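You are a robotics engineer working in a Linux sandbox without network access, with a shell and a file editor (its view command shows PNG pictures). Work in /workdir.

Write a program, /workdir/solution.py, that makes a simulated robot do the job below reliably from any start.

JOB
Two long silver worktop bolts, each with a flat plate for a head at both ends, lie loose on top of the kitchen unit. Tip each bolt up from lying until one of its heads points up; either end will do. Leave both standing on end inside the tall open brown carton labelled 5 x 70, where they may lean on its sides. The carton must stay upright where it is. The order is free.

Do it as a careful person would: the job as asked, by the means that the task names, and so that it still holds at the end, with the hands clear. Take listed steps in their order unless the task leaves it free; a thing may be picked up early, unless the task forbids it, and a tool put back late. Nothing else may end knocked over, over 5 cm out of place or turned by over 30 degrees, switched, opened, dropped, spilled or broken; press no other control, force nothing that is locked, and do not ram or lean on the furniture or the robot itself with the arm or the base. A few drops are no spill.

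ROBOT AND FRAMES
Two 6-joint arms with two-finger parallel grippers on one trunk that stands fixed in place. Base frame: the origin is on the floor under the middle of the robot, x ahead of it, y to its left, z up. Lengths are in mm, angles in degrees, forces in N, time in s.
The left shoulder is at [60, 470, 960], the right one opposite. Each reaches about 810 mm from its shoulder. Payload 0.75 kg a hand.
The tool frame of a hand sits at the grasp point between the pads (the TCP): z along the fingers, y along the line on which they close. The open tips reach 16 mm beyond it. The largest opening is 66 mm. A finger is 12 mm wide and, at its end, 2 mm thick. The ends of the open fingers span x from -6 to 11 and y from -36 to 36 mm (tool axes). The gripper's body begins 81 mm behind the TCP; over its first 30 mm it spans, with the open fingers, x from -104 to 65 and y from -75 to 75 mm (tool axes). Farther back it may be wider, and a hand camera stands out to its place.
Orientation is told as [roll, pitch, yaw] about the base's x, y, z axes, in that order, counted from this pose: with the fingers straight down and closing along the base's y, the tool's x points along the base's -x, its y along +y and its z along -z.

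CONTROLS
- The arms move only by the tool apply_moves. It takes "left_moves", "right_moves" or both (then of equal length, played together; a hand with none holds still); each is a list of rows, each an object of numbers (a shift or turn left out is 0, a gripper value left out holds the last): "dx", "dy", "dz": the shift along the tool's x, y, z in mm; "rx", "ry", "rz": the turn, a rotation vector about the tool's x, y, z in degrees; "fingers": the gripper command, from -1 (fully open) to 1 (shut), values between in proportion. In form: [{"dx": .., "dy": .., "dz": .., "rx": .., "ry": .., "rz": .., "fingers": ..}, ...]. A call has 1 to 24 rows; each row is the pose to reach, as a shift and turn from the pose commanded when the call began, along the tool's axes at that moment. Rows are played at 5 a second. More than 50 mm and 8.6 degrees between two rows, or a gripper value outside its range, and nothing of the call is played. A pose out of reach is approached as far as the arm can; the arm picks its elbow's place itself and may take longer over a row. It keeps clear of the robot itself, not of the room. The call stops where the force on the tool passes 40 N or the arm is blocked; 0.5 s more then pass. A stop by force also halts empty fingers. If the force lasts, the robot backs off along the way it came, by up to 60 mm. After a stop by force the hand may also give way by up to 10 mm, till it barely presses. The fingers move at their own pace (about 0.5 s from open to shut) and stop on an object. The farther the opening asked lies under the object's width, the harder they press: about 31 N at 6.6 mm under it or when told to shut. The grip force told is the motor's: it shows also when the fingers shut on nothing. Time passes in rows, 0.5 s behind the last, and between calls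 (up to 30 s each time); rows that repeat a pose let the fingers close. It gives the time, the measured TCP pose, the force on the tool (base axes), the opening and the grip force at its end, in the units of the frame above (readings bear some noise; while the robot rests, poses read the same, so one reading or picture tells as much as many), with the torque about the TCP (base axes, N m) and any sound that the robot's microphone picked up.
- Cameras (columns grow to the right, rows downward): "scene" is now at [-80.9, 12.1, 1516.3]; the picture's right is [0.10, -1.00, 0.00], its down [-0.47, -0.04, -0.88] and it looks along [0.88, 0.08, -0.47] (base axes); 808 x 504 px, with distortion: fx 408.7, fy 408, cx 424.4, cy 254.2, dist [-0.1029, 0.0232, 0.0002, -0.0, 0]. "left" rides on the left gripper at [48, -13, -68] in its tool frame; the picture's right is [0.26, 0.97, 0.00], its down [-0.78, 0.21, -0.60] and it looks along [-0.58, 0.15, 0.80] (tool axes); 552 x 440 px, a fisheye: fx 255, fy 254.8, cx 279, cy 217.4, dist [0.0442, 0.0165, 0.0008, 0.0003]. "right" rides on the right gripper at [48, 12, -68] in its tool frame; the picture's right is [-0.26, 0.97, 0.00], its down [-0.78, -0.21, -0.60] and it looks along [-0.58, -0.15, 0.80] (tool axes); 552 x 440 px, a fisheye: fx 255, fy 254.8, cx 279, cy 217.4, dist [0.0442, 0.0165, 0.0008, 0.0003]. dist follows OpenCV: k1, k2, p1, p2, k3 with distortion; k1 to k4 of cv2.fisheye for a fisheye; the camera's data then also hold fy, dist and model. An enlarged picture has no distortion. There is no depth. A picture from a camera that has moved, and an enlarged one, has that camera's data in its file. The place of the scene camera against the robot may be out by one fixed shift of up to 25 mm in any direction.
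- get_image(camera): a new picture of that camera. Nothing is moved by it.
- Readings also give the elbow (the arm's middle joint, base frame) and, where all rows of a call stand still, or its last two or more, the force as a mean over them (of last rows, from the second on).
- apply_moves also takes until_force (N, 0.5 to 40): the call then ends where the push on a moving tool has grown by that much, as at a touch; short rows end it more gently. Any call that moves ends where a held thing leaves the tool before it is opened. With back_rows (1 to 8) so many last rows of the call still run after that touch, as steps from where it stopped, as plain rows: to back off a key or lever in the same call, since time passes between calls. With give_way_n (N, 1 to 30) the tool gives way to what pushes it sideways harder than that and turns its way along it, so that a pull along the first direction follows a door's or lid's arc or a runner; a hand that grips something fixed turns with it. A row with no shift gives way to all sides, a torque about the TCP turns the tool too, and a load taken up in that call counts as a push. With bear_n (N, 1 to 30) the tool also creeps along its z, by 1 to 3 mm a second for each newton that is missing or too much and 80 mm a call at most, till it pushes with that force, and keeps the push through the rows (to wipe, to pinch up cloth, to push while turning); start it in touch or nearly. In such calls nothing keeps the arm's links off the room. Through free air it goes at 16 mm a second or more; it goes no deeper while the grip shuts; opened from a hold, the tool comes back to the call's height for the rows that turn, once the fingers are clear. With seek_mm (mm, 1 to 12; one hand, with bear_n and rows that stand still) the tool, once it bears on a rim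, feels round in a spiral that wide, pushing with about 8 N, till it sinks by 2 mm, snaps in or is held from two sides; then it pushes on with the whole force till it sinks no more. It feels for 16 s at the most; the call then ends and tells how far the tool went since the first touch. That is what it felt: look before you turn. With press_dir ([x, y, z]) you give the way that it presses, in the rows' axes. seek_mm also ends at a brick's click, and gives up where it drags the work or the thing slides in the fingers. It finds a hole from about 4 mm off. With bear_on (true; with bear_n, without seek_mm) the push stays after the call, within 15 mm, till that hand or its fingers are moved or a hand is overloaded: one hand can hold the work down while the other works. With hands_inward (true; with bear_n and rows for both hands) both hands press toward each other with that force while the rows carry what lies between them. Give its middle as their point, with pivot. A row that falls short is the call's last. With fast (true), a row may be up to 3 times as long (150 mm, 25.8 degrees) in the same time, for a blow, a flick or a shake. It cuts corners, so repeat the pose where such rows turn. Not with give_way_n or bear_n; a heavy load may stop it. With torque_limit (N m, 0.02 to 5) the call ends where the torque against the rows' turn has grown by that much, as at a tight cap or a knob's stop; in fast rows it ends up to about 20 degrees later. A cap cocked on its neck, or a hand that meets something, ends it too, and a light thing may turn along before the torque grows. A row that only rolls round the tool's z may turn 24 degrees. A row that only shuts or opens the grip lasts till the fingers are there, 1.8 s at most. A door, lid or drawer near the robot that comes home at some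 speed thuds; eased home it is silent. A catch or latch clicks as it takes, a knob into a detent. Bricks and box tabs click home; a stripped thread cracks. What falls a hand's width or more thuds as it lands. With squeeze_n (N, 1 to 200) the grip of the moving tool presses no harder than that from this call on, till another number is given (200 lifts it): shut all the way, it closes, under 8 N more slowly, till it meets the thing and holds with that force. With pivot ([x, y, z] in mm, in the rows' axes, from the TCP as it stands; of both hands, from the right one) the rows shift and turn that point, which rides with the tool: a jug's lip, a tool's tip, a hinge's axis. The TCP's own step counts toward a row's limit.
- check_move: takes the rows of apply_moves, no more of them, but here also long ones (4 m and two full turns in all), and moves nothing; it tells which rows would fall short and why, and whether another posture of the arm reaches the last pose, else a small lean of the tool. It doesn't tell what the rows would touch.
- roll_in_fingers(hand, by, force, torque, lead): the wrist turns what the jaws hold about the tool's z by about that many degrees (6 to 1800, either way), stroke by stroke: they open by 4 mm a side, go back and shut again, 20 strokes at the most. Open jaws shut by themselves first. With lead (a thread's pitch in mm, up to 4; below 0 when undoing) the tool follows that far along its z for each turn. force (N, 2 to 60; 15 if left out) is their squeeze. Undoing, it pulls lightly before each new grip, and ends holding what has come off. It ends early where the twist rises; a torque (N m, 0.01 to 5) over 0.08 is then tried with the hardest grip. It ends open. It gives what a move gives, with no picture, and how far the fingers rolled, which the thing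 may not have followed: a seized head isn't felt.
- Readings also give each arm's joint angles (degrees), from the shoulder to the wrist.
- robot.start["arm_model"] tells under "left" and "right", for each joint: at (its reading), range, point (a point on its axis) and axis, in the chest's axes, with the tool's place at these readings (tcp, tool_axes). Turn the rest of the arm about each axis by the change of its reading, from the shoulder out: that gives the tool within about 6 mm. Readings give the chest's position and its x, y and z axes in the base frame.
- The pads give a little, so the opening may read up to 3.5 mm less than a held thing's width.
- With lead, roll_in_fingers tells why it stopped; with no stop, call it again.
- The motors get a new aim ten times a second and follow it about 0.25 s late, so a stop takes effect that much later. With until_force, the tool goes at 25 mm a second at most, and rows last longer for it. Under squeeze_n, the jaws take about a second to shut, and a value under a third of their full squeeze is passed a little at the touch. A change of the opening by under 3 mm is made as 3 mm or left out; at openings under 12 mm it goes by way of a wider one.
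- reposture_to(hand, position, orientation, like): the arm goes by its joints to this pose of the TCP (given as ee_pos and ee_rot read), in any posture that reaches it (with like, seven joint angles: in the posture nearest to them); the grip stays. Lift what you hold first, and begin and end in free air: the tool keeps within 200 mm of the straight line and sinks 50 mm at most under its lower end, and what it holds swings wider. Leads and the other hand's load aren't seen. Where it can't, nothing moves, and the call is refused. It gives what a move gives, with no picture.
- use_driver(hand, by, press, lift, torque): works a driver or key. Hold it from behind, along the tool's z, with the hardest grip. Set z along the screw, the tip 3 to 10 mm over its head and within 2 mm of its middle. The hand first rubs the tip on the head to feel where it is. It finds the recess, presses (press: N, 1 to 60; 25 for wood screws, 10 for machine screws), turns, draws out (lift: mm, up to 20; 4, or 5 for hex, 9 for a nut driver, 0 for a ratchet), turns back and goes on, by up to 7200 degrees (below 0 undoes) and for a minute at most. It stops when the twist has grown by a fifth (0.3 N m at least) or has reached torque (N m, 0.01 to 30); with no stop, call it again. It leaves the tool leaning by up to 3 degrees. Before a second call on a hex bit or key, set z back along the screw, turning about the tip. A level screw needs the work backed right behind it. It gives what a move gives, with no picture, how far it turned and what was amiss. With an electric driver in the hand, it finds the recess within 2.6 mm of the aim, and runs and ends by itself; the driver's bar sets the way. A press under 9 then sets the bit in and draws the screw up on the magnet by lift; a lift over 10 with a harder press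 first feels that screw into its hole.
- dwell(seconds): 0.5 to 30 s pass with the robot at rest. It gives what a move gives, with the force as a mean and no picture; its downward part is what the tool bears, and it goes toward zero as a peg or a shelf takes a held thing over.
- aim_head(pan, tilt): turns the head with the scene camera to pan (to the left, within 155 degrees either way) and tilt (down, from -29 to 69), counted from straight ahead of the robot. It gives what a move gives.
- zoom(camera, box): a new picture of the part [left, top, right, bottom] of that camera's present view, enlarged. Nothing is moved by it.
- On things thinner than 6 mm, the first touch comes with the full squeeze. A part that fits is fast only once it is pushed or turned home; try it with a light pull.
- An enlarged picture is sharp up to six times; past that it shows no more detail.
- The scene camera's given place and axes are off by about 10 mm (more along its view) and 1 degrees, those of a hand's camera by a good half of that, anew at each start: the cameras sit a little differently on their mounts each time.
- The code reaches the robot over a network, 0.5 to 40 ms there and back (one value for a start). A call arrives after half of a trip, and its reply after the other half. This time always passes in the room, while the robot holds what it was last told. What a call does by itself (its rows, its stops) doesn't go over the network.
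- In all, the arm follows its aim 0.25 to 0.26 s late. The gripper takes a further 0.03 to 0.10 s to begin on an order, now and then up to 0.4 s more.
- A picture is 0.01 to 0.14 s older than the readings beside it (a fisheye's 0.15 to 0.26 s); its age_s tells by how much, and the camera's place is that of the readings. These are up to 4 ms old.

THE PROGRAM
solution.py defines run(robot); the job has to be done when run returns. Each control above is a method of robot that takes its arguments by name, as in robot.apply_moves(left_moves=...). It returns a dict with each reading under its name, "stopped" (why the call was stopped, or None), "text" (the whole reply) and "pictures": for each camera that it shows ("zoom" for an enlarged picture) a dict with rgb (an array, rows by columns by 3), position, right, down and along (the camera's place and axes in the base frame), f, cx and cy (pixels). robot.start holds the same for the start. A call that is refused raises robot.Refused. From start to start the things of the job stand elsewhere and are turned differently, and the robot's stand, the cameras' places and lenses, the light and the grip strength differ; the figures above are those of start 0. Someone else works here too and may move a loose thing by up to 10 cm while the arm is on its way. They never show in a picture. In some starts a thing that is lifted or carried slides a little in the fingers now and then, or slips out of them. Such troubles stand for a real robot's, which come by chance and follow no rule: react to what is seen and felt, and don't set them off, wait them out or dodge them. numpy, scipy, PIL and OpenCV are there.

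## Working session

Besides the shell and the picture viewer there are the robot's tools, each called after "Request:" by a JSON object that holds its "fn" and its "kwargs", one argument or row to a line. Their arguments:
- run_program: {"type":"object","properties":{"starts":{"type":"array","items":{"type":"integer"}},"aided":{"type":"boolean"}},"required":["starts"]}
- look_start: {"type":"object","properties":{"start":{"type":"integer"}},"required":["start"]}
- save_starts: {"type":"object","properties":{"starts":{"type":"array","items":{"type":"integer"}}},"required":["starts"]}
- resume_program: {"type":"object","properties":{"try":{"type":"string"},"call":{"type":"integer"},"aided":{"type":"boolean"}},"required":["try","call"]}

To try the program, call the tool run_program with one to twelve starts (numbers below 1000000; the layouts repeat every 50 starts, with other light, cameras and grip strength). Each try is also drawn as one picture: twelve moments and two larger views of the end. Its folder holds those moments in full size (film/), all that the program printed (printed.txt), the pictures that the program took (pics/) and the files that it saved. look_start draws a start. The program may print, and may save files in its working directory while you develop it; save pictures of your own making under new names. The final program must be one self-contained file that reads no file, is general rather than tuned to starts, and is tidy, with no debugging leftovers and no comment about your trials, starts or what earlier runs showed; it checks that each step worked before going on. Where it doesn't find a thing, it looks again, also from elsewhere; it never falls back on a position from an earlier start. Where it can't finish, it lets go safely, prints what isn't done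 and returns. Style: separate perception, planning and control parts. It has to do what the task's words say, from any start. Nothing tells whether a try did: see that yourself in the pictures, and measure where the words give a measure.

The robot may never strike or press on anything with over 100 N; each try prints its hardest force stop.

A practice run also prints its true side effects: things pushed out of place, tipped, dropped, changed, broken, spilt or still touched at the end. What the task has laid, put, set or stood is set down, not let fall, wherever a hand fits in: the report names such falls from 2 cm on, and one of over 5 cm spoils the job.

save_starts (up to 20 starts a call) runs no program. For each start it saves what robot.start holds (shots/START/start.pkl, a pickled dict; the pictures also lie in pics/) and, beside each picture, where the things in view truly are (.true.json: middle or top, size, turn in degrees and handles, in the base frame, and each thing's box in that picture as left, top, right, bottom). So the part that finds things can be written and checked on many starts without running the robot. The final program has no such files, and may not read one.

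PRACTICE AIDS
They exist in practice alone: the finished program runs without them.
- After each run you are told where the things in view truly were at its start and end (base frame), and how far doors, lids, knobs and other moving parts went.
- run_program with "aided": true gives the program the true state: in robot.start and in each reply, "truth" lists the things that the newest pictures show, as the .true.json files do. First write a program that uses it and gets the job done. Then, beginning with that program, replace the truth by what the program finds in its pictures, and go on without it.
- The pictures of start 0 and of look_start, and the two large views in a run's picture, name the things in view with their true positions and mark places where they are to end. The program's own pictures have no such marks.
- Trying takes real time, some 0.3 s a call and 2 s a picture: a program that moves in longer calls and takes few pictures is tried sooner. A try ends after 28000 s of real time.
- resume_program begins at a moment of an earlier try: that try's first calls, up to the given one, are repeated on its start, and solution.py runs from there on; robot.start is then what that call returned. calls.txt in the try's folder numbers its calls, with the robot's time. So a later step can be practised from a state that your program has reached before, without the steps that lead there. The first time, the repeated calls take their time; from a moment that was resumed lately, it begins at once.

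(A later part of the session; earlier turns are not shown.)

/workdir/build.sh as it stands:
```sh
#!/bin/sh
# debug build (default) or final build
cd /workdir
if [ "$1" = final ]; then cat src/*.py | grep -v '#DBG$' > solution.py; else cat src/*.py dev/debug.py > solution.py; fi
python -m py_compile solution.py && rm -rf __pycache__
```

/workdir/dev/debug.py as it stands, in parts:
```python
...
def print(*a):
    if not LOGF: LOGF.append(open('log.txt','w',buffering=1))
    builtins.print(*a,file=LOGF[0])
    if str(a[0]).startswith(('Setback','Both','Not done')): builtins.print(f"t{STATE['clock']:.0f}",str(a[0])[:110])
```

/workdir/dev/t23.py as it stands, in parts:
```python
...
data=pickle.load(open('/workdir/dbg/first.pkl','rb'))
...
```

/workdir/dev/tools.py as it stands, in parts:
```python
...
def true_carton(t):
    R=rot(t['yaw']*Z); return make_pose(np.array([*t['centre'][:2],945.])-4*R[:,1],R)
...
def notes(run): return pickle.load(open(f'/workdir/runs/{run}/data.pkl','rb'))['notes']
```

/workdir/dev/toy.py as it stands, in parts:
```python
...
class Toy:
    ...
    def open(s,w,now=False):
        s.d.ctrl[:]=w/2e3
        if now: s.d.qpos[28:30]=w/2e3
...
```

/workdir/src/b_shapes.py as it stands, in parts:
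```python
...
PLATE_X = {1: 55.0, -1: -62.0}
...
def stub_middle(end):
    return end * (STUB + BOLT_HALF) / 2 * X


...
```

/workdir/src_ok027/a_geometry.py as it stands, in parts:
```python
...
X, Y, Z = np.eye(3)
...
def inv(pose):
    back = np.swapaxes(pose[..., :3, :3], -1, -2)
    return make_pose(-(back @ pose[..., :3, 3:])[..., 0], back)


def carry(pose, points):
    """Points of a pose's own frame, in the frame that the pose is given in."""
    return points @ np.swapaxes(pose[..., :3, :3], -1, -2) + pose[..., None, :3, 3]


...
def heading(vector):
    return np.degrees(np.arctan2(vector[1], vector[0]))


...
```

```bash
cd /workdir/dev; cat > t63.py <<'E'
"""size of the corrections at the close looks"""
from tools import *
rows=[]
for d in sorted(glob.glob('../runs/02[4-9]_*')):
    run=d.split('/')[-1]
    try: N=notes(run)
    except Exception as e: continue
    for i,x in enumerate(N):
        if x['tag']=='before hand' and x['pose'] is not None and x['score']>=.4 and N[i-1]['tag'] in('before hand','still lying'):
            P,Q=x['pose'],x['prior']
            end=min((1,-1),key=lambda e:np.linalg.norm(carry(P,stub_middle(e)[None])[0]))
            p=PLATE_X[end]*X[None]; dd=(carry(P,p)-carry(Q,p))[0]
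            rows.append((np.linalg.norm(dd),x['score'],N[i-1]['score'],run,i,N[i-1]['tag'],dd))
rows.sort(key=lambda r:-r[0])
for r in rows[:22]: print('%.1f score %.2f before %.2f %s #%d after %s %s'%r)
print(len(rows),np.percentile([r[0] for r in rows],[50,75,90,95]))
rows.sort(key=lambda r:r[1])
for r in rows[:14]: print('%.1f score %.2f before %.2f %s #%d after %s %s'%r)
E
python t63.py
```

```text
14.2 score 0.69 before 0.73 024_start118 #64 after before hand [ 7.4 11.   5.1]
11.4 score 0.72 before 0.69 024_start118 #65 after before hand [ 3.4 10.8  1.6]
11.4 score 0.77 before 0.72 024_start118 #66 after before hand [ 3.1 10.9 -0.9]
10.1 score 0.49 before 0.70 029_start223 #35 after still lying [ 1.9 -9.5  3. ]
9.8 score 0.69 before 0.71 024_start106 #55 after before hand [-1.5  9.1  3.5]
9.2 score 0.58 before 0.74 029_start261 #41 after still lying [-6.2 -3.  -6. ]
9.0 score 0.72 before 0.67 024_start118 #73 after before hand [0.1 9.  0.3]
9.0 score 0.61 before 0.76 028_start218 #7 after still lying [-4.6  1.4 -7.6]
8.9 score 0.78 before 0.71 026_start159 #49 after before hand [ 0.4 -8.4 -3. ]
8.1 score 0.50 before 0.75 027_start207 #57 after still lying [-3.7 -4.8 -5.3]
7.3 score 0.66 before 0.61 024_start118 #68 after before hand [1.  0.1 7.2]
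7.2 score 0.64 before 0.74 025_start150 #6 after still lying [-5.4 -4.5  1.3]
6.8 score 0.72 before 0.67 028_start210 #54 after before hand [-0.5  6.7 -1.2]
6.4 score 0.67 before 0.78 028_start218 #43 after still lying [ 0.6 -6.3 -1.2]
6.4 score 0.60 before 0.74 028_start212 #46 after still lying [ 5.  -3.9  0.8]
6.4 score 0.54 before 0.73 028_start216 #40 after still lying [-1.8  6.1 -0.1]
6.4 score 0.65 before 0.68 025_start122 #74 after before hand [ 3.3 -2.7  4.7]
6.1 score 0.71 before 0.69 024_start106 #56 after before hand [-0.2  6.1 -0. ]
6.1 score 0.76 before 0.77 024_start114 #50 after before hand [4.7 2.6 3. ]
6.0 score 0.69 before 0.74 029_start225 #7 after still lying [5.8 0.1 1.8]
5.9 score 0.59 before 0.64 024_start112 #46 after still lying [ 5.4 -2.2  0.8]
5.8 score 0.56 before 0.70 028_start216 #50 after still lying [-1.2  5.7 -0. ]
634 [1.3 2.4 3.9 5.2]
0.3 score 0.41 before 0.45 029_start223 #37 after before hand [-0.   0.3  0.1]
2.0 score 0.45 before 0.49 029_start223 #36 after before hand [ 0.5 -0.5 -1.9]
10.1 score 0.49 before 0.70 029_start223 #35 after still lying [ 1.9 -9.5  3. ]
5.8 score 0.49 before 0.76 029_start226 #40 after still lying [-2.5  2.2 -4.7]
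8.1 score 0.50 before 0.75 027_start207 #57 after still lying [-3.7 -4.8 -5.3]
1.0 score 0.50 before 0.50 026_start171 #7 after before hand [ 0.7  0.5 -0.6]
2.3 score 0.50 before 0.67 026_start171 #6 after still lying [0.2 2.1 0.8]
1.6 score 0.51 before 0.61 024_start107 #20 after before hand [ 1.6  0.2 -0. ]
2.8 score 0.52 before 0.74 025_start122 #17 after still lying [0.1 2.8 0.1]
2.4 score 0.52 before 0.71 025_start122 #6 after still lying [-0.2  2.4 -0. ]
0.5 score 0.52 before 0.55 025_start122 #9 after before hand [-0.3 -0.4 -0.1]
0.2 score 0.53 before 0.55 026_start169 #35 after before hand [ 0.2  0.  -0.1]
1.1 score 0.53 before 0.55 028_start214 #36 after before hand [0.9 0.5 0.3]
3.6 score 0.53 before 0.49 029_start226 #41 after before hand [-0.5 -0.4 -3.5]
```

```bash
cd /workdir/dev; cat t54.py; cat > t64.py <<'E'
"""first bolt: where the hand was, and how it moved at the release"""
from tools import *
from t10 import setup
for d in sorted(glob.glob('../runs/02[789]_*')):
    run=d.split('/')[-1]; D=pickle.load(open(d+'/data.pkl','rb')); N=D['notes']
    ks=[i for i,x in enumerate(N) if x['tag']=='peek']
    if not ks: continue
    k=ks[0]
    def st(x):
        th=x['truth']; c=[t for t in th if 'box' in t['name']]; bs=[t for t in th if 'bolt' in t['name']]
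        if not c: return None
        C=true_carton(c[0]); out=[]
        for b in bs:
            p=carry(inv(C),np.array([b['centre']],float))[0]
            if np.abs(p[:2]).max()<45 and p[2]<120: out.append((p,b['tilt'],(b['yaw']-c[0]['yaw']+180)%360-180))
        return out
    a,b=st(N[k-1]),st(N[k])
    reg=[x for x in N[:k] if x['tag'].startswith('carton') and x['tag']!='carton before hand'][-1]['pose']
    txt=open(d+'/log.txt').read().split('peek')[0]; pl=[l for l in txt.splitlines() if l.startswith('placing')][-1]; side=float(pl.split('side')[1].split()[0])
    fm=[l for l in txt.splitlines() if 'foot miss' in l][-1].strip()[10:]
    pk=[l for l in txt.splitlines() if l.startswith('deliver')][-1].split()[1]; en=[l for l in txt.splitlines() if l.startswith('pick')][-1].split()[1:3]
    print(run[:3],run[9:],pk,en,'back %4.0f'%((side-heading(reg[:3,0])+180)%360-180),pl.split('foot')[1].split('up')[0],fm,a,'->',b)
E
python t64.py 2>&1 | sed 's/array//g' | cut -c1-210
```

```text
"""final rest of both bolts, and the lowering's foot misses"""
from tools import *
import re,os
for d in sorted(glob.glob('/workdir/runs/'+sys.argv[1])):
    if not os.path.exists(d+'/data.pkl'): continue
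    N=notes(os.path.basename(d)); L=open(d+'/log.txt').read().splitlines()
    st=[x for x in N if x['tag']=='standing']
    if not st: continue
    th=st[-1]['truth']; c=[t for t in th if 'box' in t['name']]; bs=[t for t in th if 'bolt' in t['name']]
    c0=[t for t in N[0]['truth'] if 'box' in t['name']][0]
    C=true_carton(c[0]); s=' '.join(str(carry(inv(C),np.array([t['centre']],float))[0].round().astype(int).tolist()) for t in bs)
    pl=[re.sub(r'\s+',' ',l.split('sight')[0][8:]+l[l.index('foot')+4:]).replace('[ ','[').replace('[[','[').replace(']]',']') for l in L if l.startswith('placing')]
    fm=[]
    for k,l in enumerate(L):
        if l.startswith('lookout') and 'foot miss' in L[k-1]: fm.append(L[k-1].split()[-1].strip(']')+('F' if any('farther' in m for m in L[k-4:k]) else ''))
    print(os.path.basename(d)[:3],os.path.basename(d)[9:],s,'box',np.round(np.subtract(c[0]['centre'],c0['centre'])[:2]),round((c[0]['yaw']-c0['yaw']+180)%360-180),'h',fm,'|',' | '.join(pl))
027 153 left ['left', '-1'] back  -69  [[-8.   2.2  3. ]]  [-0.8  1.1  0.6] [(([-8.8, -3.7, 79. ]), 93, 51.0)] -> [(([-14.1,  -6.8,  76. ]), 93, 48.0)]
027 159 right ['right', '1'] back   -7  [[15.1  4.4  4.5]]  [ 7.2 -2.7  2.4] [(([19.9,  5.2, 81. ]), 95, -54.0)] -> [(([23.1, -3.2, 75. ]), 97, -59.0)]
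027 200 left ['left', '-1'] back  -23  [[-11.7   5.3   1.5]]  [0.7 2.  2.5] [(([-13.9,  -3.6,  78. ]), 89, 55.0)] -> [(([-18.8,  -5.9,  76. ]), 86, 42.0)]
027 201 right ['right', '1'] back  -76  [[-8.5 -0.4  3. ]]  [ 5.2 -3.5  0.2] [(([-9.1, -2.9, 78. ]), 95, -120.0)] -> [(([-15. ,  -9.6,  75. ]), 101, -129.0)]
027 202 right ['right', '-1'] back  -65  [[8.  2.2 3. ]]  [0.6 0.2 2.9] [(([13.6, -2.3, 77. ]), 94, 126.0)] -> [(([17.3, -6.3, 76. ]), 99, 122.0)]
027 203 left ['left', '-1'] back  -70  [[-8.2  0.6  3. ]]  [-1.5 -0.8  1.3] [(([-8.8, -3.7, 79. ]), 94, 57.0)] -> [(([-14.3,  -9. ,  76. ]), 96, 51.0)]
027 204 right ['right', '-1'] back  -40  [[-9.4  5.   3. ]]  [ 2.  -0.4 -1. ] [(([-13.1,   0.2,  76. ]), 90, 53.0)] -> [(([-15.7,  -4.1,  76. ]), 90, 50.0)]
027 205 right ['right', '-1'] back  -22  [[-12.2   5.3   1.5]]  [ 0.4 -2.1  0.2] [(([-14.2,   4.6,  76. ]), 89, 60.0)] -> [(([-19.4,  -1.8,  76. ]), 88, 55.0)]
027 206 left ['left', '-1'] back  -15  [[-13.4   5.    3. ]]  [-0.3  1.8 -1.2] [(([-15.9,  -4. ,  76. ]), 88, 49.0)] -> [(([-20.7,  -7.3,  76. ]), 85, 40.0)]
027 207 right ['right', '-1'] back -176  [[-16.2   3.9   3. ]]  [ 0.6 -0.7 -0.5] [(([-23.5,  -5.2,  76. ]), 92, 43.0)] -> [(([-24.4,  -8.3,  76. ]), 93, 50.0)]
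027 208 left ['left', '1'] back -160  [[-12.6   5.2   3. ]]  [ 1.   0.1 -1.5] [(([-16.,  -1.,  76.]), 95, -123.0)] -> [(([-20.,  -4.,  76.]), 98, -127.0)]
027 209 right ['right', '1'] back   -9  [[14.8  4.5  4.5]]  [ 2.  -2.4 -0.4] [(([19. ,  4.8, 83. ]), 95, -55.0)] -> [(([21.5, -1.7, 75. ]), 99, -57.0)]
028 210 right ['right', '1'] back -144  [[10.7 -5.3  1.5]]  [ 2.8 -1.   0.2] [(([15. , -2.1, 76. ]), 86, 64.0)] -> [(([19.8,  2.9, 76. ]), 81, 58.0)]
028 211 right ['right', '1'] back    7  [[15.4  4.2  4.5]]  [ 1.3 -0.5  1.3] [(([17.2, -0.6, 82. ]), 93, -49.0)] -> [(([23.6, -5.7, 76. ]), 97, -44.0)]
028 212 right ['right', '1'] back -165  [[13.3  5.   1.5]]  [ 1.8 -1.4  2.1] [(([18.3, -1.1, 78. ]), 88, -58.0)] -> [(([21.9, -4.7, 76. ]), 86, -51.0)]
028 213 left ['left', '1'] back  174  [[-16.2   3.9   4.5]]  [-0.1  0.5 -0.4] [(([-21. ,   2.4,  77. ]), 94, -118.0)] -> [(([-24.2,  -3.9,  76. ]), 96, -121.0)]
028 214 left ['left', '1'] back   -4  [[16.8  3.6  3. ]]  [2.8 0.7 0. ] [(([19.8, -8.1, 77. ]), 93, -55.0)] -> [(([22.5, -9.3, 77. ]), 97, -31.0)]
028 215 left ['left', '1'] back -159  [[12.4  5.2  3. ]]  [ 1.   1.6 -1.7] [(([16.9,  1.5, 77. ]), 88, -51.0)] -> [(([20.3, -2.7, 76. ]), 86, -52.0)]
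028 216 left ['left', '1'] back -160  [[12.1  5.3  1.5]]  [ 2.9  1.1 -0.1] [(([15.,  3., 76.]), 90, -66.0)] -> [(([19., -3., 76.]), 88, -57.0)]
028 217 right ['right', '-1'] back    2  [[16.3  3.9  3. ]]  [ 2.  -2.2 -1.2] [(([19. ,  1.3, 76. ]), 95, 131.0)] -> [(([22.1, -3.6, 75. ]), 98, 131.0)]
Traceback (most recent call last):
  File "/workdir/dev/t64.py", line 19, in <module>
    txt=open(d+'/log.txt').read().split('peek')[0]; pl=[l for l in txt.splitlines() if l.startswith('placing')][-1]; side=float(pl.split('side')[1].split()[0])
                                                       ~~~~~~~~~~~~~~~~~~~~~~~~~~~~~~~~~~~~~~~~~~~~~~~~~~~~~~~~^^^^
IndexError: list index out of range
```

```bash
cd /workdir/dev; sed -i "s/    ks=\[i for/    if run.endswith('218'): continue\n    ks=[i for/; s/02\[789\]_\*/02[89]_*/" t64.py; python t64.py 2>&1 | sed 's/array//g' | cut -c1-210 | tail -16; grep -n 'Setback\|calls' ../runs/029_start270/printed.txt | head; grep -n 'apply_moves' ../runs/028_start220/calls.txt | sed -n 18,34p | cut -c1-260
```

```text
028 217 right ['right', '-1'] back    2  [[16.3  3.9  3. ]]  [ 2.  -2.2 -1.2] [(([19. ,  1.3, 76. ]), 95, 131.0)] -> [(([22.1, -3.6, 75. ]), 98, 131.0)]
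028 219 left ['left', '1'] back -171  [[-14.8   4.5   6. ]]  [ 1.2  0.6 -0.8] [(([-19.5,   0.7,  78. ]), 94, -121.0)] -> [(([-23.5,  -3.5,  76. ]), 97, -120.0)]
028 220 right ['right', '-1'] back   -6  [[15.5  4.2  4.5]]  [ 2.8 -3.  -1.8] [(([22.3,  0.9, 76. ]), 93, 117.0)] -> [(([-7.3, -4. , 72. ]), 69, 23.0)]
028 221 right ['right', '-1'] back    4  [[17.   3.5  4.5]]  [ 2.  -1.6 -1. ] [(([23.8, -2. , 78. ]), 94, 118.0)] -> [(([24.7, -4.7, 76. ]), 95, 119.0)]
029 211 right ['right', '1'] back    7  [[14.5  4.6  4.5]]  [ 0.9 -0.7  0.9] [(([17.4,  0.8, 82. ]), 93, -51.0)] -> [(([21.6, -4.8, 76. ]), 97, -51.0)]
029 222 right ['right', '1'] back -107  [[8.2 0.6 3. ]]  [ 2.6 -1.2 -0.4] [(([16.6, -6.1, 77. ]), 93, -59.0)] -> [(([18. , -9.8, 76. ]), 95, -58.0)]
029 223 right ['right', '-1'] back  -19  [[-12.4   5.2   3. ]]  [ 2.5 -0.9 -0.5] [(([-17. ,   3.1,  77. ]), 89, 57.0)] -> [(([-19.7,  -2. ,  76. ]), 88, 57.0)]
029 224 right ['right', '1'] back -160  [[12.5  5.2  4.5]]  [ 2.9 -2.  -1.1] [(([16.4,  0.3, 78. ]), 88, -52.0)] -> [(([20.1, -5.3, 76. ]), 87, -49.0)]
029 225 right ['right', '1'] back  -86  [[ 9.3 -2.4  4.5]]  [ 3.9 -2.4  2.1] [(([ 19.8, -10. ,  78. ]), 94, -60.0)] -> [(([ 20.1, -13.1,  76. ]), 97, -68.0)]
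029 226 left ['left', '1'] back  -75  [[-8.4  0.   1.5]]  [1.8 1.4 1.5] [(([-14.1,   4.5,  78. ]), 85, 129.0)] -> [(([-16.6,   9.3,  76. ]), 81, 125.0)]
029 227 right ['right', '1'] back    4  [[15.7  4.1  6. ]]  [ 2.6 -4.  -1.7] [(([19.3,  0.2, 79. ]), 93, -58.0)] -> [(([24.2, -5.6, 76. ]), 97, -54.0)]
029 228 right ['right', '1'] back  -38  [[-9.5  5.   3. ]]  [ 2.9 -1.5  2.6] [(([-12.4,   1.5,  80. ]), 90, -128.0)] -> [(([-17.1,  -4. ,  76. ]), 90, -129.0)]
029 229 right ['right', '1'] back -177  [[-15.4   4.3   1.5]]  [1.3 0.1 3.7] [(([-22.5,  -7.3,  76. ]), 93, -125.0)] -> [(([-23.4,  -6.2,  76. ]), 96, -130.0)]
029 261 right ['right', '1'] back    7  [[16.3  3.8  6. ]]  [ 0.2 -1.6 -0.6] [(([17.8,  3.6, 82. ]), 94, -56.0)] -> [(([23.2, -3.5, 75. ]), 98, -54.0)]
029 267 right ['right', '-1'] back    1  [[16.7  3.7  3. ]]  [ 3.2 -2.6  1.6] [(([17. ,  2.3, 76. ]), 94, 122.0)] -> [(([22.1, -3.6, 76. ]), 97, 128.0)]
029 270 right ['right', '-1'] back   -7  [[14.9  4.5  4.5]]  [ 2.7 -1.4 -1.2] [(([21.3,  1.1, 76. ]), 94, 122.0)] -> [(([-8.5, -3.3, 72. ]), 70, 24.0)]
1:t108 Setback: the held bolt is not to be seen over the carton.
77:77 114.9 s apply_moves
78:78 119.4 s apply_moves
79:79 124.7 s apply_moves
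80:80 125.4 s apply_moves
83:83 135.6 s apply_moves
84:84 136.5 s apply_moves
89:89 172.6 s apply_moves
94:94 177.2 s apply_moves
97:97 179.6 s apply_moves
98:98 180.9 s apply_moves
99:99 182.2 s apply_moves
102:102 184.5 s apply_moves
103:103 185.8 s apply_moves
106:106 187.7 s apply_moves
107:107 191.7 s apply_moves
110:110 206.9 s apply_moves
111:111 208.6 s apply_moves
```

```bash
cd /workdir; rm -rf src_ok029; cp -r src src_ok029; ./build.sh final; wc -l solution.py; grep -n -i 'dbg\|debug\|truth\|open(\|pickle\|LOG\b\|note(' solution.py; awk 'length>100{print FILENAME": "FNR}' solution.py; grep -n 'print(' solution.py; python - <<'E'
import ast,re,collections,builtins
s=open('/workdir/solution.py').read(); t=ast.parse(s)
names=collections.Counter(re.findall(r'[A-Za-z_]\w*',s))
defs=[]
for n in ast.walk(t):
    if isinstance(n,(ast.FunctionDef,ast.ClassDef)): defs.append(n.name)
    elif isinstance(n,ast.Name) and isinstance(n.ctx,ast.Store): defs.append(n.id)
    elif isinstance(n,ast.alias): defs.append((n.asname or n.name).split('.')[-1])
    elif isinstance(n,ast.Attribute) and isinstance(n.ctx,ast.Store): defs.append(n.attr)
print('used once:',[d for d in set(defs) if names[d]<2])
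for f in ast.walk(t):
    if isinstance(f,ast.FunctionDef):
        loads={n.id for n in ast.walk(f) if isinstance(n,ast.Name) and isinstance(n.ctx,ast.Load)}
        stores={n.id for n in ast.walk(f) if isinstance(n,ast.Name) and isinstance(n.ctx,ast.Store)}|{a.arg for a in f.args.args}
        u=[x for x in stores-loads if x not in('_','self')]
        if u: print(f.name,u)
alln=set(defs)|set(dir(builtins))|{a.arg for f in ast.walk(t) if isinstance(f,(ast.FunctionDef,ast.Lambda)) for a in f.args.args+([f.args.vararg] if f.args.vararg else [])}|{h.name for h in ast.walk(t) if isinstance(h,ast.ExceptHandler)}
print('undefined:',{n.id for n in ast.walk(t) if isinstance(n,ast.Name) and n.id not in alln})
E
tail -8 solution.py
```

```text
2016 solution.py
889:            arm.note(reply)
1492:        self.note(robot.start)
1495:    def note(self, reply):
1534:            self.note(reply)
1653:                    print("Both bolts stand in the carton.")
1657:                print(f"Setback: {setback}.")
1686:                print(f"Setback: {setback}.")
1687:        print(f"Not done: {self.counted} of {BOLTS} bolts were seen standing in the carton.")
1689:            print("One bolt is still held, as there is no safe place for it.")
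1697:            print("The bolt has slipped out of the fingers.")
used once: []
undefined: set()
            self.back_out()
            self.look_inside()
            raise Setback("the bolt does not get down to the carton's floor")
        return plan


def run(robot):
    Job(robot).run()
```

Request:
{"fn": "run_program", "kwargs": {
  "starts": [272,273,276,253],
  "aided": false
}}

```text
start 272: the program ran to its end; ended at 328 s after 199 calls; force stops 0; side effects: none; picture: runs/030_start272/film.png
truly, at the start (base frame, mm): worktop bolt middle [393.0, -107.0, 953.0], turned -121.0 degrees; open box of five by seventy screws middle [399.0, 28.0, 1047.0], turned -4.0 degrees; worktop bolt middle [378.0, 183.0, 953.0], turned -106.0 degrees; brass screw middle [370.0, -322.0, 949.0], turned -90.0 degrees
truly, at the end (base frame, mm): worktop bolt middle [382.0, 11.0, 1021.0], turned -142.0 degrees; open box of five by seventy screws middle [400.0, 28.0, 1047.0], turned -4.0 degrees; worktop bolt middle [396.0, 40.0, 1018.0], turned 164.0 degrees; brass screw middle [370.0, -322.0, 949.0], turned -90.0 degrees
truly, parts that move: east base cupboard right door turns from 0 (shut) to 100 (open) degrees: 0 at the start, 0 to 0 on the way, 0 at the end; east base cupboard left door turns from 0 (shut) to 100 (open) degrees: 0 at the start, 0 to 0 on the way, 0 at the end
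Both bolts stand in the carton.

start 273: the program ran to its end; ended at 314 s after 185 calls; force stops 0; side effects: none; picture: runs/030_start273/film.png
truly, at the start (base frame, mm): worktop bolt middle [405.0, -221.0, 953.0], turned 85.0 degrees; open box of five by seventy screws middle [385.0, -9.0, 1047.0], turned -121.0 degrees; worktop bolt middle [356.0, 165.0, 953.0], turned 84.0 degrees; brass screw middle [370.0, -340.0, 949.0], turned -90.0 degrees
truly, at the end (base frame, mm): worktop bolt middle [391.0, 11.0, 1021.0], turned -63.0 degrees; open box of five by seventy screws middle [385.0, -9.0, 1047.0], turned -121.0 degrees; worktop bolt middle [365.0, -21.0, 1021.0], turned -163.0 degrees; brass screw middle [370.0, -340.0, 949.0], turned -90.0 degrees
truly, parts that move: east base cupboard right door turns from 0 (shut) to 100 (open) degrees: 0 at the start, 0 to 0 on the way, 0 at the end; east base cupboard left door turns from 0 (shut) to 100 (open) degrees: 0 at the start, 0 to 0 on the way, 0 at the end
Setback: the bolt is not where it was.
Both bolts stand in the carton.

start 276: the program ran to its end; ended at 355 s after 219 calls; force stops 0; side effects: none; picture: runs/030_start276/film.png
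truly, at the start (base frame, mm): worktop bolt middle [447.0, -127.0, 953.0], turned -99.0 degrees; open box of five by seventy screws middle [409.0, 21.0, 1048.0], turned 174.0 degrees; worktop bolt middle [438.0, 149.0, 953.0], turned 80.0 degrees; brass screw middle [420.0, -326.0, 949.0], turned -90.0 degrees
truly, at the end (base frame, mm): worktop bolt middle [397.0, 40.0, 1022.0], turned -41.0 degrees; open box of five by seventy screws middle [409.0, 21.0, 1048.0], turned 174.0 degrees; worktop bolt middle [434.0, 28.0, 1021.0], turned 47.0 degrees; brass screw middle [420.0, -326.0, 949.0], turned -90.0 degrees
truly, parts that move: east base cupboard left door turns from 0 (shut) to 100 (open) degrees: 0 at the start, 0 to 0 on the way, 0 at the end; east base cupboard right door turns from 0 (shut) to 100 (open) degrees: 0 at the start, 0 to 0 on the way, 0 at the end
Setback: the bolt has slid in the fingers.
Setback: the right arm stopped short: stopped in row 7 (right hand): the held thing left the tool; the commanded pose is now the measured one.
The bolt has slipped out of the fingers.
Both bolts stand in the carton.

start 253: the program ran to its end; ended at 713 s after 424 calls; force stops 0; side effects: none; picture: runs/030_start253/film.png
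truly, at the start (base frame, mm): worktop bolt middle [377.0, -164.0, 953.0], turned 47.0 degrees; open box of five by seventy screws middle [373.0, 48.0, 1047.0], turned 159.0 degrees; worktop bolt middle [367.0, 189.0, 954.0], turned -127.0 degrees; brass screw middle [370.0, -316.0, 949.0], turned -90.0 degrees
truly, at the end (base frame, mm): worktop bolt middle [393.0, 40.0, 1019.0], turned -105.0 degrees; open box of five by seventy screws middle [373.0, 48.0, 1047.0], turned 159.0 degrees; worktop bolt middle [359.0, 63.0, 1020.0], turned -55.0 degrees; brass screw middle [370.0, -316.0, 949.0], turned -90.0 degrees
truly, parts that move: east base cupboard left door turns from 0 (shut) to 100 (open) degrees: 0 at the start, 0 to 0 on the way, 0 at the end; east base cupboard right door turns from 0 (shut) to 100 (open) degrees: 0 at the start, 0 to 0 on the way, 0 at the end
Setback: the right arm stopped short: stopped in row 18 (right hand): the held thing left the tool; the commanded pose is now the measured one.
The bolt has slipped out of the fingers.
Setback: the right arm stopped short: stopped in row 9 (right hand): the held thing left the tool; the commanded pose is now the measured one.
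The bolt has slipped out of the fingers.
Setback: the bolt has slid in the fingers.
Setback: the bolt has slid in the fingers.
Setback: the held bolt is not to be seen over the carton.
Setback: the held bolt is not to be seen over the carton.
Setback: the held bolt is not to be seen over the carton.
Setback: the bolt had to be laid down again.
Setback: the left arm stopped short: stopped in row 10 (left hand): the held thing left the tool; the commanded pose is now the measured one.
The bolt has slipped out of the fingers.
Setback: the left arm stopped short: stopped in row 6 (left hand): the held thing left the tool; the commanded pose is now the measured one.
The bolt has slipped out of the fingers.
Both bolts stand in the carton.
```

```bash
cd /workdir; cp solution.py solution_030.py; ls runs/030_start253 runs/030_start253/film; ls runs/030_start253/pics | tail -5
```

```text
runs/030_start253:
calls.txt
film
film.png
pics
printed.txt
solution.py

runs/030_start253/film:
00_0s.png
01_23s.png
02_49s.png
03_74s.png
04_107s.png
05_155s.png
06_194s.png
07_282s.png
08_355s.png
09_476s.png
10_610s.png
11_713s.png
460_left.png
461_zoom.json
461_zoom.png
465_zoom.json
465_zoom.png
```

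View /workdir/runs/030_start253/film.png

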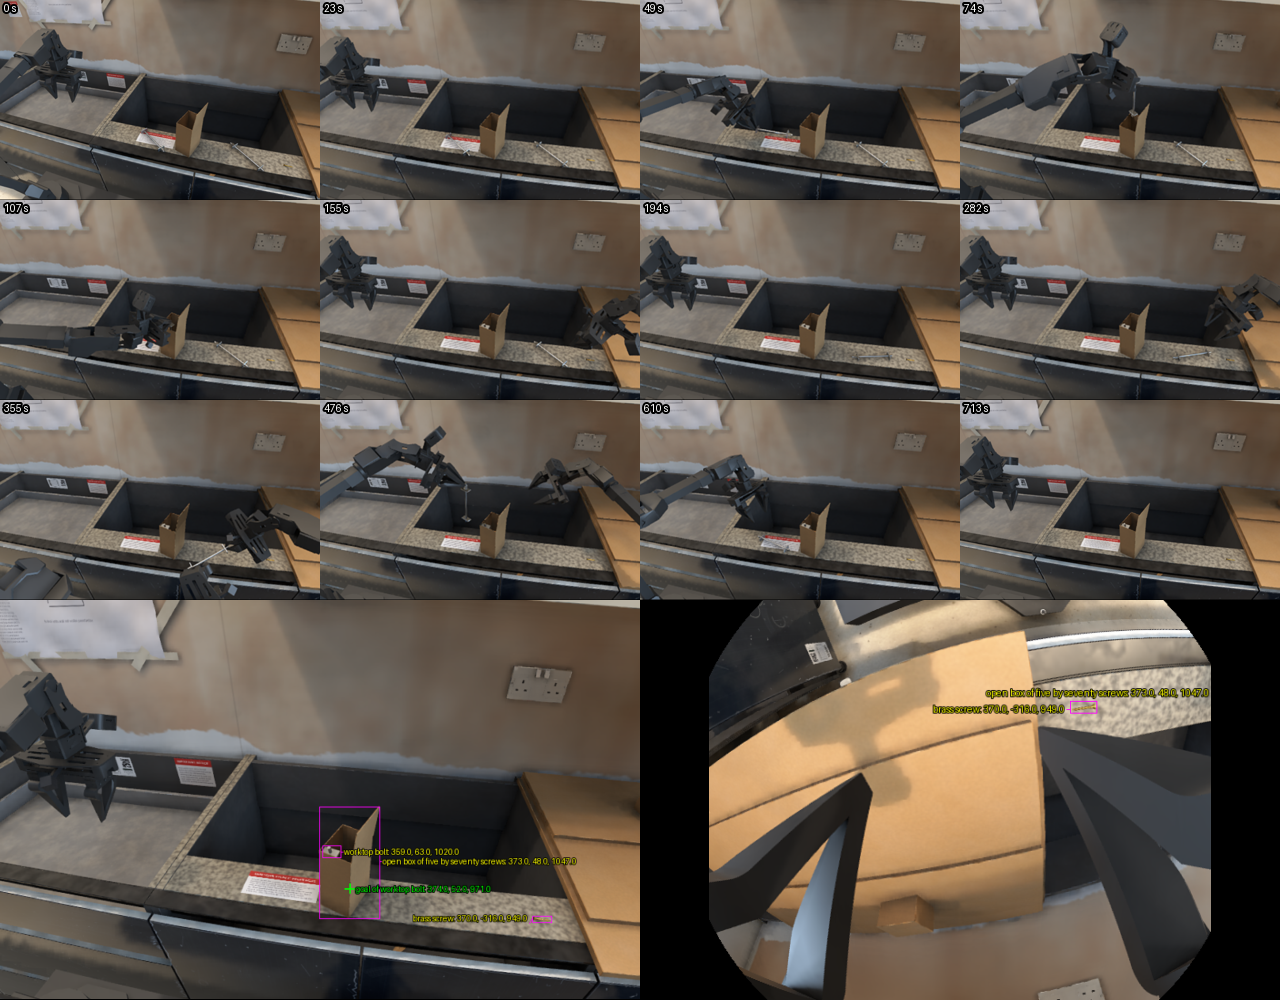

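Request:
{"fn": "run_program", "kwargs": {
  "starts": [30,31,32,33,34,35,36,37,38,39],
  "aided": false
}}

```text
start 30: the program ran to its end; ended at 476 s after 360 calls; force stops 0; side effects: none; picture: runs/031_start30/film.png
truly, at the start (base frame, mm): worktop bolt middle [361.0, -33.0, 953.0], turned 75.0 degrees; open box of five by seventy screws middle [384.0, 99.0, 1047.0], turned -90.0 degrees; worktop bolt middle [367.0, 353.0, 953.0], turned 52.0 degrees; brass screw middle [370.0, -242.0, 949.0], turned -90.0 degrees
truly, at the end (base frame, mm): open box of five by seventy screws middle [384.0, 99.0, 1047.0], turned -90.0 degrees; worktop bolt middle [372.0, 121.0, 1021.0], turned 127.0 degrees; brass screw middle [370.0, -242.0, 949.0], turned -90.0 degrees
truly, parts that move: hob unit top drawer slides from 0 (shut) to 400 (open) mm: 0 at the start, 0 to 0 on the way, 0 at the end; east base cupboard right door turns from 0 (shut) to 100 (open) degrees: 0 at the start, 0 to 0 on the way, 0 at the end
Setback: the right arm stopped short: stopped in row 6 (right hand): the held thing left the tool; the commanded pose is now the measured one.
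The bolt has slipped out of the fingers.
Setback: the right arm stopped short: stopped in row 7 (right hand): the held thing left the tool; the commanded pose is now the measured one.
The bolt has slipped out of the fingers.
Not done: 1 of 2 bolts were seen standing in the carton.

start 31: the program ran to its end; ended at 268 s after 155 calls; force stops 0; side effects: none; picture: runs/031_start31/film.png
truly, at the start (base frame, mm): worktop bolt middle [429.0, -210.0, 953.0], turned 107.0 degrees; open box of five by seventy screws middle [434.0, 4.0, 1047.0], turned -90.0 degrees; worktop bolt middle [423.0, 136.0, 953.0], turned 105.0 degrees; brass screw middle [420.0, -337.0, 949.0], turned -90.0 degrees
truly, at the end (base frame, mm): worktop bolt middle [423.0, -5.0, 1021.0], turned -3.0 degrees; open box of five by seventy screws middle [434.0, 4.0, 1047.0], turned -90.0 degrees; worktop bolt middle [426.0, 29.0, 1021.0], turned 152.0 degrees; brass screw middle [420.0, -337.0, 949.0], turned -90.0 degrees
truly, parts that move: east base cupboard left door turns from 0 (shut) to 100 (open) degrees: 0 at the start, 0 to 0 on the way, 0 at the end; east base cupboard right door turns from 0 (shut) to 100 (open) degrees: 0 at the start, 0 to 0 on the way, 0 at the end
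Both bolts stand in the carton.

start 32: the program ran to its end; ended at 298 s after 182 calls; force stops 0; side effects: none; picture: runs/031_start32/film.png
truly, at the start (base frame, mm): worktop bolt middle [558.0, -212.0, 953.0], turned -101.0 degrees; open box of five by seventy screws middle [534.0, 19.0, 1047.0], turned -58.0 degrees; worktop bolt middle [534.0, 204.0, 953.0], turned -42.0 degrees; brass screw middle [520.0, -387.0, 949.0], turned -90.0 degrees
truly, at the end (base frame, mm): worktop bolt middle [532.0, 1.0, 1021.0], turned -163.0 degrees; open box of five by seventy screws middle [534.0, 19.0, 1047.0], turned -58.0 degrees; worktop bolt middle [514.0, 34.0, 1021.0], turned -10.0 degrees; brass screw middle [520.0, -387.0, 949.0], turned -90.0 degrees
truly, parts that move: east base cupboard left door turns from 0 (shut) to 100 (open) degrees: 0 at the start, 0 to 0 on the way, 0 at the end; east base cupboard right door turns from 0 (shut) to 100 (open) degrees: 0 at the start, 0 to 0 on the way, 0 at the end
Both bolts stand in the carton.

start 33: the program ran to its end; ended at 502 s after 334 calls; force stops 0; side effects: none; picture: runs/031_start33/film.png
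truly, at the start (base frame, mm): worktop bolt middle [431.0, -323.0, 953.0], turned -144.0 degrees; open box of five by seventy screws middle [437.0, -185.0, 1047.0], turned 125.0 degrees; worktop bolt middle [416.0, 32.0, 953.0], turned 71.0 degrees; brass screw middle [420.0, -532.0, 949.0], turned -90.0 degrees; hob unit top drawer middle [517.0, 642.0, 817.0], slid to 0.0 (shut 0.0, open 400.0)
truly, at the end (base frame, mm): worktop bolt middle [439.0, -175.0, 1020.0], turned -88.0 degrees; open box of five by seventy screws middle [437.0, -185.0, 1047.0], turned 125.0 degrees; worktop bolt middle [433.0, -157.0, 1021.0], turned 78.0 degrees; brass screw middle [420.0, -532.0, 949.0], turned -90.0 degrees; hob unit top drawer middle [517.0, 642.0, 817.0], slid to 0.0 (shut 0.0, open 400.0)
truly, parts that move: hob unit top drawer slides from 0 (shut) to 400 (open) mm: 0 at the start, 0 to 0 on the way, 0 at the end; east base cupboard left door turns from 0 (shut) to 100 (open) degrees: 0 at the start, 0 to 0 on the way, 0 at the end; east base cupboard right door turns from 0 (shut) to 100 (open) degrees: 0 at the start, 0 to 0 on the way, 0 at the end; left east worktop socket switch turns from -8 (shut) to 8 (open) degrees: -8 at the start, -8 to -8 on the way, -8 at the end; right east worktop socket switch turns from -8 (shut) to 8 (open) degrees: -8 at the start, -8 to -8 on the way, -8 at the end; sixth wall cupboard door turns from 0 (shut) to 95 (open) degrees: 0 at the start, 0 to 0 on the way, 0 at the end
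Setback: the left arm stopped short: stopped in row 13 (left hand): the held thing left the tool; the commanded pose is now the measured one.
The bolt has slipped out of the fingers.
Setback: the bolt had to be laid down again.
Setback: the left arm stopped short: stopped in row 5 (left hand): the held thing left the tool; the commanded pose is now the measured one.
The bolt has slipped out of the fingers.
Setback: the carton is out of reach after all.
Setback: the bolt has slid in the fingers.
Both bolts stand in the carton.

start 34: the program ran to its end; ended at 288 s after 175 calls; force stops 0; side effects: none; picture: runs/031_start34/film.png
truly, at the start (base frame, mm): worktop bolt middle [421.0, -138.0, 954.0], turned -135.0 degrees; open box of five by seventy screws middle [441.0, 7.0, 1047.0], turned -13.0 degrees; worktop bolt middle [448.0, 180.0, 953.0], turned -92.0 degrees; brass screw middle [420.0, -346.0, 949.0], turned -90.0 degrees
truly, at the end (base frame, mm): worktop bolt middle [454.0, -14.0, 1021.0], turned -61.0 degrees; open box of five by seventy screws middle [441.0, 7.0, 1047.0], turned -13.0 degrees; worktop bolt middle [416.0, 2.0, 1021.0], turned 31.0 degrees; brass screw middle [420.0, -346.0, 949.0], turned -90.0 degrees
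truly, parts that move: east base cupboard right door turns from 0 (shut) to 100 (open) degrees: 0 at the start, 0 to 0 on the way, 0 at the end
Setback: the bolt has slid in the fingers.
Both bolts stand in the carton.

start 35: the program ran to its end; ended at 312 s after 196 calls; force stops 0; side effects: none; picture: runs/031_start35/film.png
truly, at the start (base frame, mm): worktop bolt middle [443.0, -149.0, 953.0], turned -93.0 degrees; open box of five by seventy screws middle [442.0, 43.0, 1047.0], turned -23.0 degrees; worktop bolt middle [457.0, 186.0, 953.0], turned 81.0 degrees; brass screw middle [420.0, -293.0, 949.0], turned -90.0 degrees
truly, at the end (base frame, mm): worktop bolt middle [451.0, 20.0, 1021.0], turned -75.0 degrees; open box of five by seventy screws middle [442.0, 43.0, 1047.0], turned -23.0 degrees; worktop bolt middle [417.0, 45.0, 1021.0], turned -142.0 degrees; brass screw middle [420.0, -293.0, 949.0], turned -90.0 degrees
truly, parts that move: east base cupboard right door turns from 0 (shut) to 100 (open) degrees: 0 at the start, 0 to 0 on the way, 0 at the end; east base cupboard left door turns from 0 (shut) to 100 (open) degrees: 0 at the start, 0 to 0 on the way, 0 at the end
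Setback: the bolt is not where it was.
Both bolts stand in the carton.

start 36: the program ran to its end; ended at 265 s after 157 calls; force stops 0; side effects: none; picture: runs/031_start36/film.png
truly, at the start (base frame, mm): worktop bolt middle [369.0, -250.0, 953.0], turned -115.0 degrees; open box of five by seventy screws middle [372.0, -57.0, 1048.0], turned -39.0 degrees; worktop bolt middle [358.0, 173.0, 953.0], turned 103.0 degrees; brass screw middle [370.0, -406.0, 949.0], turned -90.0 degrees; hob unit top drawer middle [467.0, 642.0, 817.0], slid to 0.0 (shut 0.0, open 400.0)
truly, at the end (base frame, mm): worktop bolt middle [385.0, -70.0, 1022.0], turned -47.0 degrees; open box of five by seventy screws middle [372.0, -57.0, 1048.0], turned -39.0 degrees; worktop bolt middle [347.0, -48.0, 1021.0], turned -162.0 degrees; brass screw middle [370.0, -406.0, 949.0], turned -90.0 degrees; hob unit top drawer middle [467.0, 642.0, 817.0], slid to 0.0 (shut 0.0, open 400.0)
truly, parts that move: hob unit top drawer slides from 0 (shut) to 400 (open) mm: 0 at the start, 0 to 0 on the way, 0 at the end; east base cupboard right door turns from 0 (shut) to 100 (open) degrees: 0 at the start, 0 to 0 on the way, 0 at the end
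Both bolts stand in the carton.

start 37: the program ran to its end; ended at 416 s after 275 calls; force stops 0; side effects: none; picture: runs/031_start37/film.png
truly, at the start (base frame, mm): worktop bolt middle [460.0, -150.0, 953.0], turned 84.0 degrees; open box of five by seventy screws middle [473.0, 63.0, 1047.0], turned 104.0 degrees; worktop bolt middle [463.0, 234.0, 953.0], turned -96.0 degrees; brass screw middle [470.0, -263.0, 949.0], turned -90.0 degrees
truly, at the end (base frame, mm): worktop bolt middle [479.0, 90.0, 1021.0], turned 58.0 degrees; open box of five by seventy screws middle [473.0, 63.0, 1047.0], turned 104.0 degrees; worktop bolt middle [488.0, 42.0, 1021.0], turned 153.0 degrees; brass screw middle [470.0, -263.0, 949.0], turned -90.0 degrees
truly, parts that move: east base cupboard right door turns from 0 (shut) to 100 (open) degrees: 0 at the start, 0 to 0 on the way, 0 at the end
Setback: the bolt is not where it was.
Setback: the bolt has slid in the fingers.
Setback: the fingers did not get hold of the stub.
Setback: the bolt has slid in the fingers.
Both bolts stand in the carton.

start 38: the program ran to its end; ended at 313 s after 181 calls; force stops 0; side effects: none; picture: runs/031_start38/film.png
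truly, at the start (base frame, mm): worktop bolt middle [346.0, -224.0, 953.0], turned -93.0 degrees; open box of five by seventy screws middle [358.0, -45.0, 1048.0], turned -86.0 degrees; worktop bolt middle [352.0, 140.0, 953.0], turned 99.0 degrees; brass screw middle [370.0, -411.0, 949.0], turned -90.0 degrees; hob unit top drawer middle [467.0, 692.0, 817.0], slid to 0.0 (shut 0.0, open 400.0)
truly, at the end (base frame, mm): worktop bolt middle [346.0, -23.0, 1021.0], turned 134.0 degrees; open box of five by seventy screws middle [358.0, -45.0, 1048.0], turned -86.0 degrees; worktop bolt middle [350.0, -68.0, 1022.0], turned -140.0 degrees; brass screw middle [370.0, -411.0, 949.0], turned -90.0 degrees; hob unit top drawer middle [467.0, 692.0, 817.0], slid to 0.0 (shut 0.0, open 400.0)
truly, parts that move: hob unit top drawer slides from 0 (shut) to 400 (open) mm: 0 at the start, 0 to 0 on the way, 0 at the end; east base cupboard right door turns from 0 (shut) to 100 (open) degrees: 0 at the start, 0 to 0 on the way, 0 at the end; east base cupboard left door turns from 0 (shut) to 100 (open) degrees: 0 at the start, 0 to 0 on the way, 0 at the end
Setback: the left arm stopped short: stopped in row 5 (left hand): the held thing left the tool; the commanded pose is now the measured one.
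The bolt has slipped out of the fingers.
Both bolts stand in the carton.

start 39: the program ran to its end; ended at 306 s after 192 calls; force stops 0; side effects: none; picture: runs/031_start39/film.png
truly, at the start (base frame, mm): worktop bolt middle [416.0, -190.0, 953.0], turned 89.0 degrees; open box of five by seventy screws middle [371.0, -3.0, 1047.0], turned -106.0 degrees; worktop bolt middle [363.0, 194.0, 953.0], turned 96.0 degrees; brass screw middle [370.0, -351.0, 949.0], turned -90.0 degrees
truly, at the end (base frame, mm): worktop bolt middle [359.0, -16.0, 1021.0], turned 20.0 degrees; open box of five by seventy screws middle [371.0, -3.0, 1047.0], turned -106.0 degrees; worktop bolt middle [369.0, 20.0, 1021.0], turned 133.0 degrees; brass screw middle [370.0, -351.0, 949.0], turned -90.0 degrees
truly, parts that move: east base cupboard left door turns from 0 (shut) to 100 (open) degrees: 0 at the start, 0 to 0 on the way, 0 at the end; east base cupboard right door turns from 0 (shut) to 100 (open) degrees: 0 at the start, 0 to 0 on the way, 0 at the end
Setback: the bolt is not where it was.
Setback: the bolt has slid in the fingers.
Both bolts stand in the carton.
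```

```bash
cd /workdir; cmp solution.py runs/031_start30/solution.py && echo same; cat runs/031_start30/printed.txt; ls runs/031_start30/film; grep -n apply_moves runs/031_start30/calls.txt | tail -45 | tr '\n' ';'; ls runs/031_start30/pics | grep png | tr '\n' ' '
```

```text
same
Setback: the right arm stopped short: stopped in row 6 (right hand): the held thing left the tool; the commanded pose is now the measured one.
The bolt has slipped out of the fingers.
Setback: the right arm stopped short: stopped in row 7 (right hand): the held thing left the tool; the commanded pose is now the measured one.
The bolt has slipped out of the fingers.
Not done: 1 of 2 bolts were seen standing in the carton.
00_0s.png
01_22s.png
02_45s.png
03_66s.png
04_90s.png
05_110s.png
06_162s.png
07_215s.png
08_272s.png
09_337s.png
10_398s.png
11_476s.png
30:30 45.3 s apply_moves;33:33 47.3 s apply_moves;34:34 52.2 s apply_moves;37:37 59.3 s apply_moves;38:38 60.6 s apply_moves;49:49 72.1 s apply_moves;50:50 74.5 s apply_moves;51:51 75.8 s apply_moves;52:52 77.1 s apply_moves;53:53 78.4 s apply_moves;62:62 90.2 s apply_moves;69:69 101.5 s apply_moves;76:76 109.7 s apply_moves;77:77 111.3 s apply_moves;78:78 113.6 s apply_moves;79:79 119.1 s apply_moves;82:82 128.4 s apply_moves;83:83 130.5 s apply_moves;88:88 153.0 s apply_moves;93:93 158.3 s apply_moves;96:96 160.5 s apply_moves;97:97 161.9 s apply_moves;100:100 164.3 s apply_moves;101:101 165.6 s apply_moves;104:104 167.6 s apply_moves;105:105 169.8 s apply_moves;106:106 174.0 s apply_moves;117:117 202.7 s apply_moves;122:122 208.4 s apply_moves;125:125 210.6 s apply_moves;126:126 211.9 s apply_moves;127:127 213.3 s apply_moves;128:128 214.6 s apply_moves;131:131 216.9 s apply_moves;132:132 218.3 s apply_moves;135:135 220.2 s apply_moves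;136:136 223.4 s apply_moves;139:139 231.4 s apply_moves;140:140 235.1 s apply_moves;215:215 308.6 s apply_moves;218:218 317.8 s apply_moves;287:287 387.1 s apply_moves;290:290 398.4 s apply_moves;357:357 467.0 s apply_moves;360:360 475.5 s apply_moves;000_left.png 000_right.png 000_scene.png 002_scene.png 004_scene.png 005_zoom.png 007_zoom.png 010_zoom.png 012_zoom.png 014_zoom.png 017_zoom.png 019_zoom.png 022_left.png 023_zoom.png 025_zoom.png 028_left.png 029_zoom.png 031_left.png 032_zoom.png 036_left.png 037_zoom.png 041_left.png 042_zoom.png 046_left.png 047_zoom.png 049_scene.png 050_zoom.png 052_scene.png 053_zoom.png 055_zoom.png 063_left.png 064_zoom.png 066_zoom.png 069_zoom.png 071_zoom.png 075_zoom.png 077_zoom.png 080_zoom.png 084_zoom.png 086_zoom.png 088_zoom.png 095_left.png 096_zoom.png 101_zoom.png 103_zoom.png 106_right.png 107_zoom.png 109_zoom.png 111_right.png 112_zoom.png 116_right.png 117_zoom.png 120_right.png 121_zoom.png 127_zoom.png 129_zoom.png 131_zoom.png 133_zoom.png 135_zoom.png 138_right.png 139_zoom.png 141_zoom.png 143_right.png 144_zoom.png 150_right.png 151_zoom.png 154_right.png 155_zoom.png 158_right.png 159_zoom.png 164_zoom.png 166_zoom.png 168_zoom.png 170_zoom.png 173_zoom.png 175_zoom.png 177_zoom.png 179_zoom.png 181_zoom.png 183_zoom.png 185_zoom.png 187_zoom.png 190_zoom.png 192_zoom.png 194_zoom.png 196_zoom.png 198_zoom.png 200_zoom.png 202_zoom.png 205_zoom.png 207_zoom.png 209_zoom.png 211_zoom.png 213_zoom.png 215_zoom.png 217_zoom.png 219_zoom.png 222_zoom.png 224_zoom.png 226_zoom.png 228_zoom.png 230_zoom.png 232_zoom.png 234_zoom.png 236_zoom.png 238_zoom.png 240_zoom.png 243_left.png 244_zoom.png 248_zoom.png 250_zoom.png 252_zoom.png 254_zoom.png 256_zoom.png 258_zoom.png 260_zoom.png 262_zoom.png 264_zoom.png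 266_zoom.png 269_zoom.png 271_zoom.png 273_zoom.png 275_zoom.png 277_zoom.png 279_zoom.png 281_zoom.png 283_zoom.png 285_zoom.png 287_zoom.png 290_zoom.png 292_zoom.png 294_zoom.png 296_zoom.png 298_zoom.png 300_zoom.png 302_zoom.png 304_zoom.png 306_zoom.png 308_zoom.png 311_zoom.png 313_zoom.png 315_zoom.png 317_zoom.png 319_left.png 320_zoom.png 324_zoom.png 326_zoom.png 328_zoom.png 330_zoom.png 332_zoom.png 334_zoom.png 336_zoom.png 338_zoom.png 340_zoom.png 342_zoom.png 344_zoom.png 347_zoom.png 349_zoom.png 351_zoom.png 353_zoom.png 355_zoom.png 357_zoom.png 359_zoom.png 361_zoom.png 363_zoom.png 365_zoom.png 367_zoom.png 370_zoom.png 372_zoom.png 374_zoom.png 376_zoom.png 378_zoom.png 380_zoom.png 382_zoom.png 384_zoom.png 386_zoom.png 388_zoom.png 390_zoom.png 393_left.png 394_zoom.png 
```

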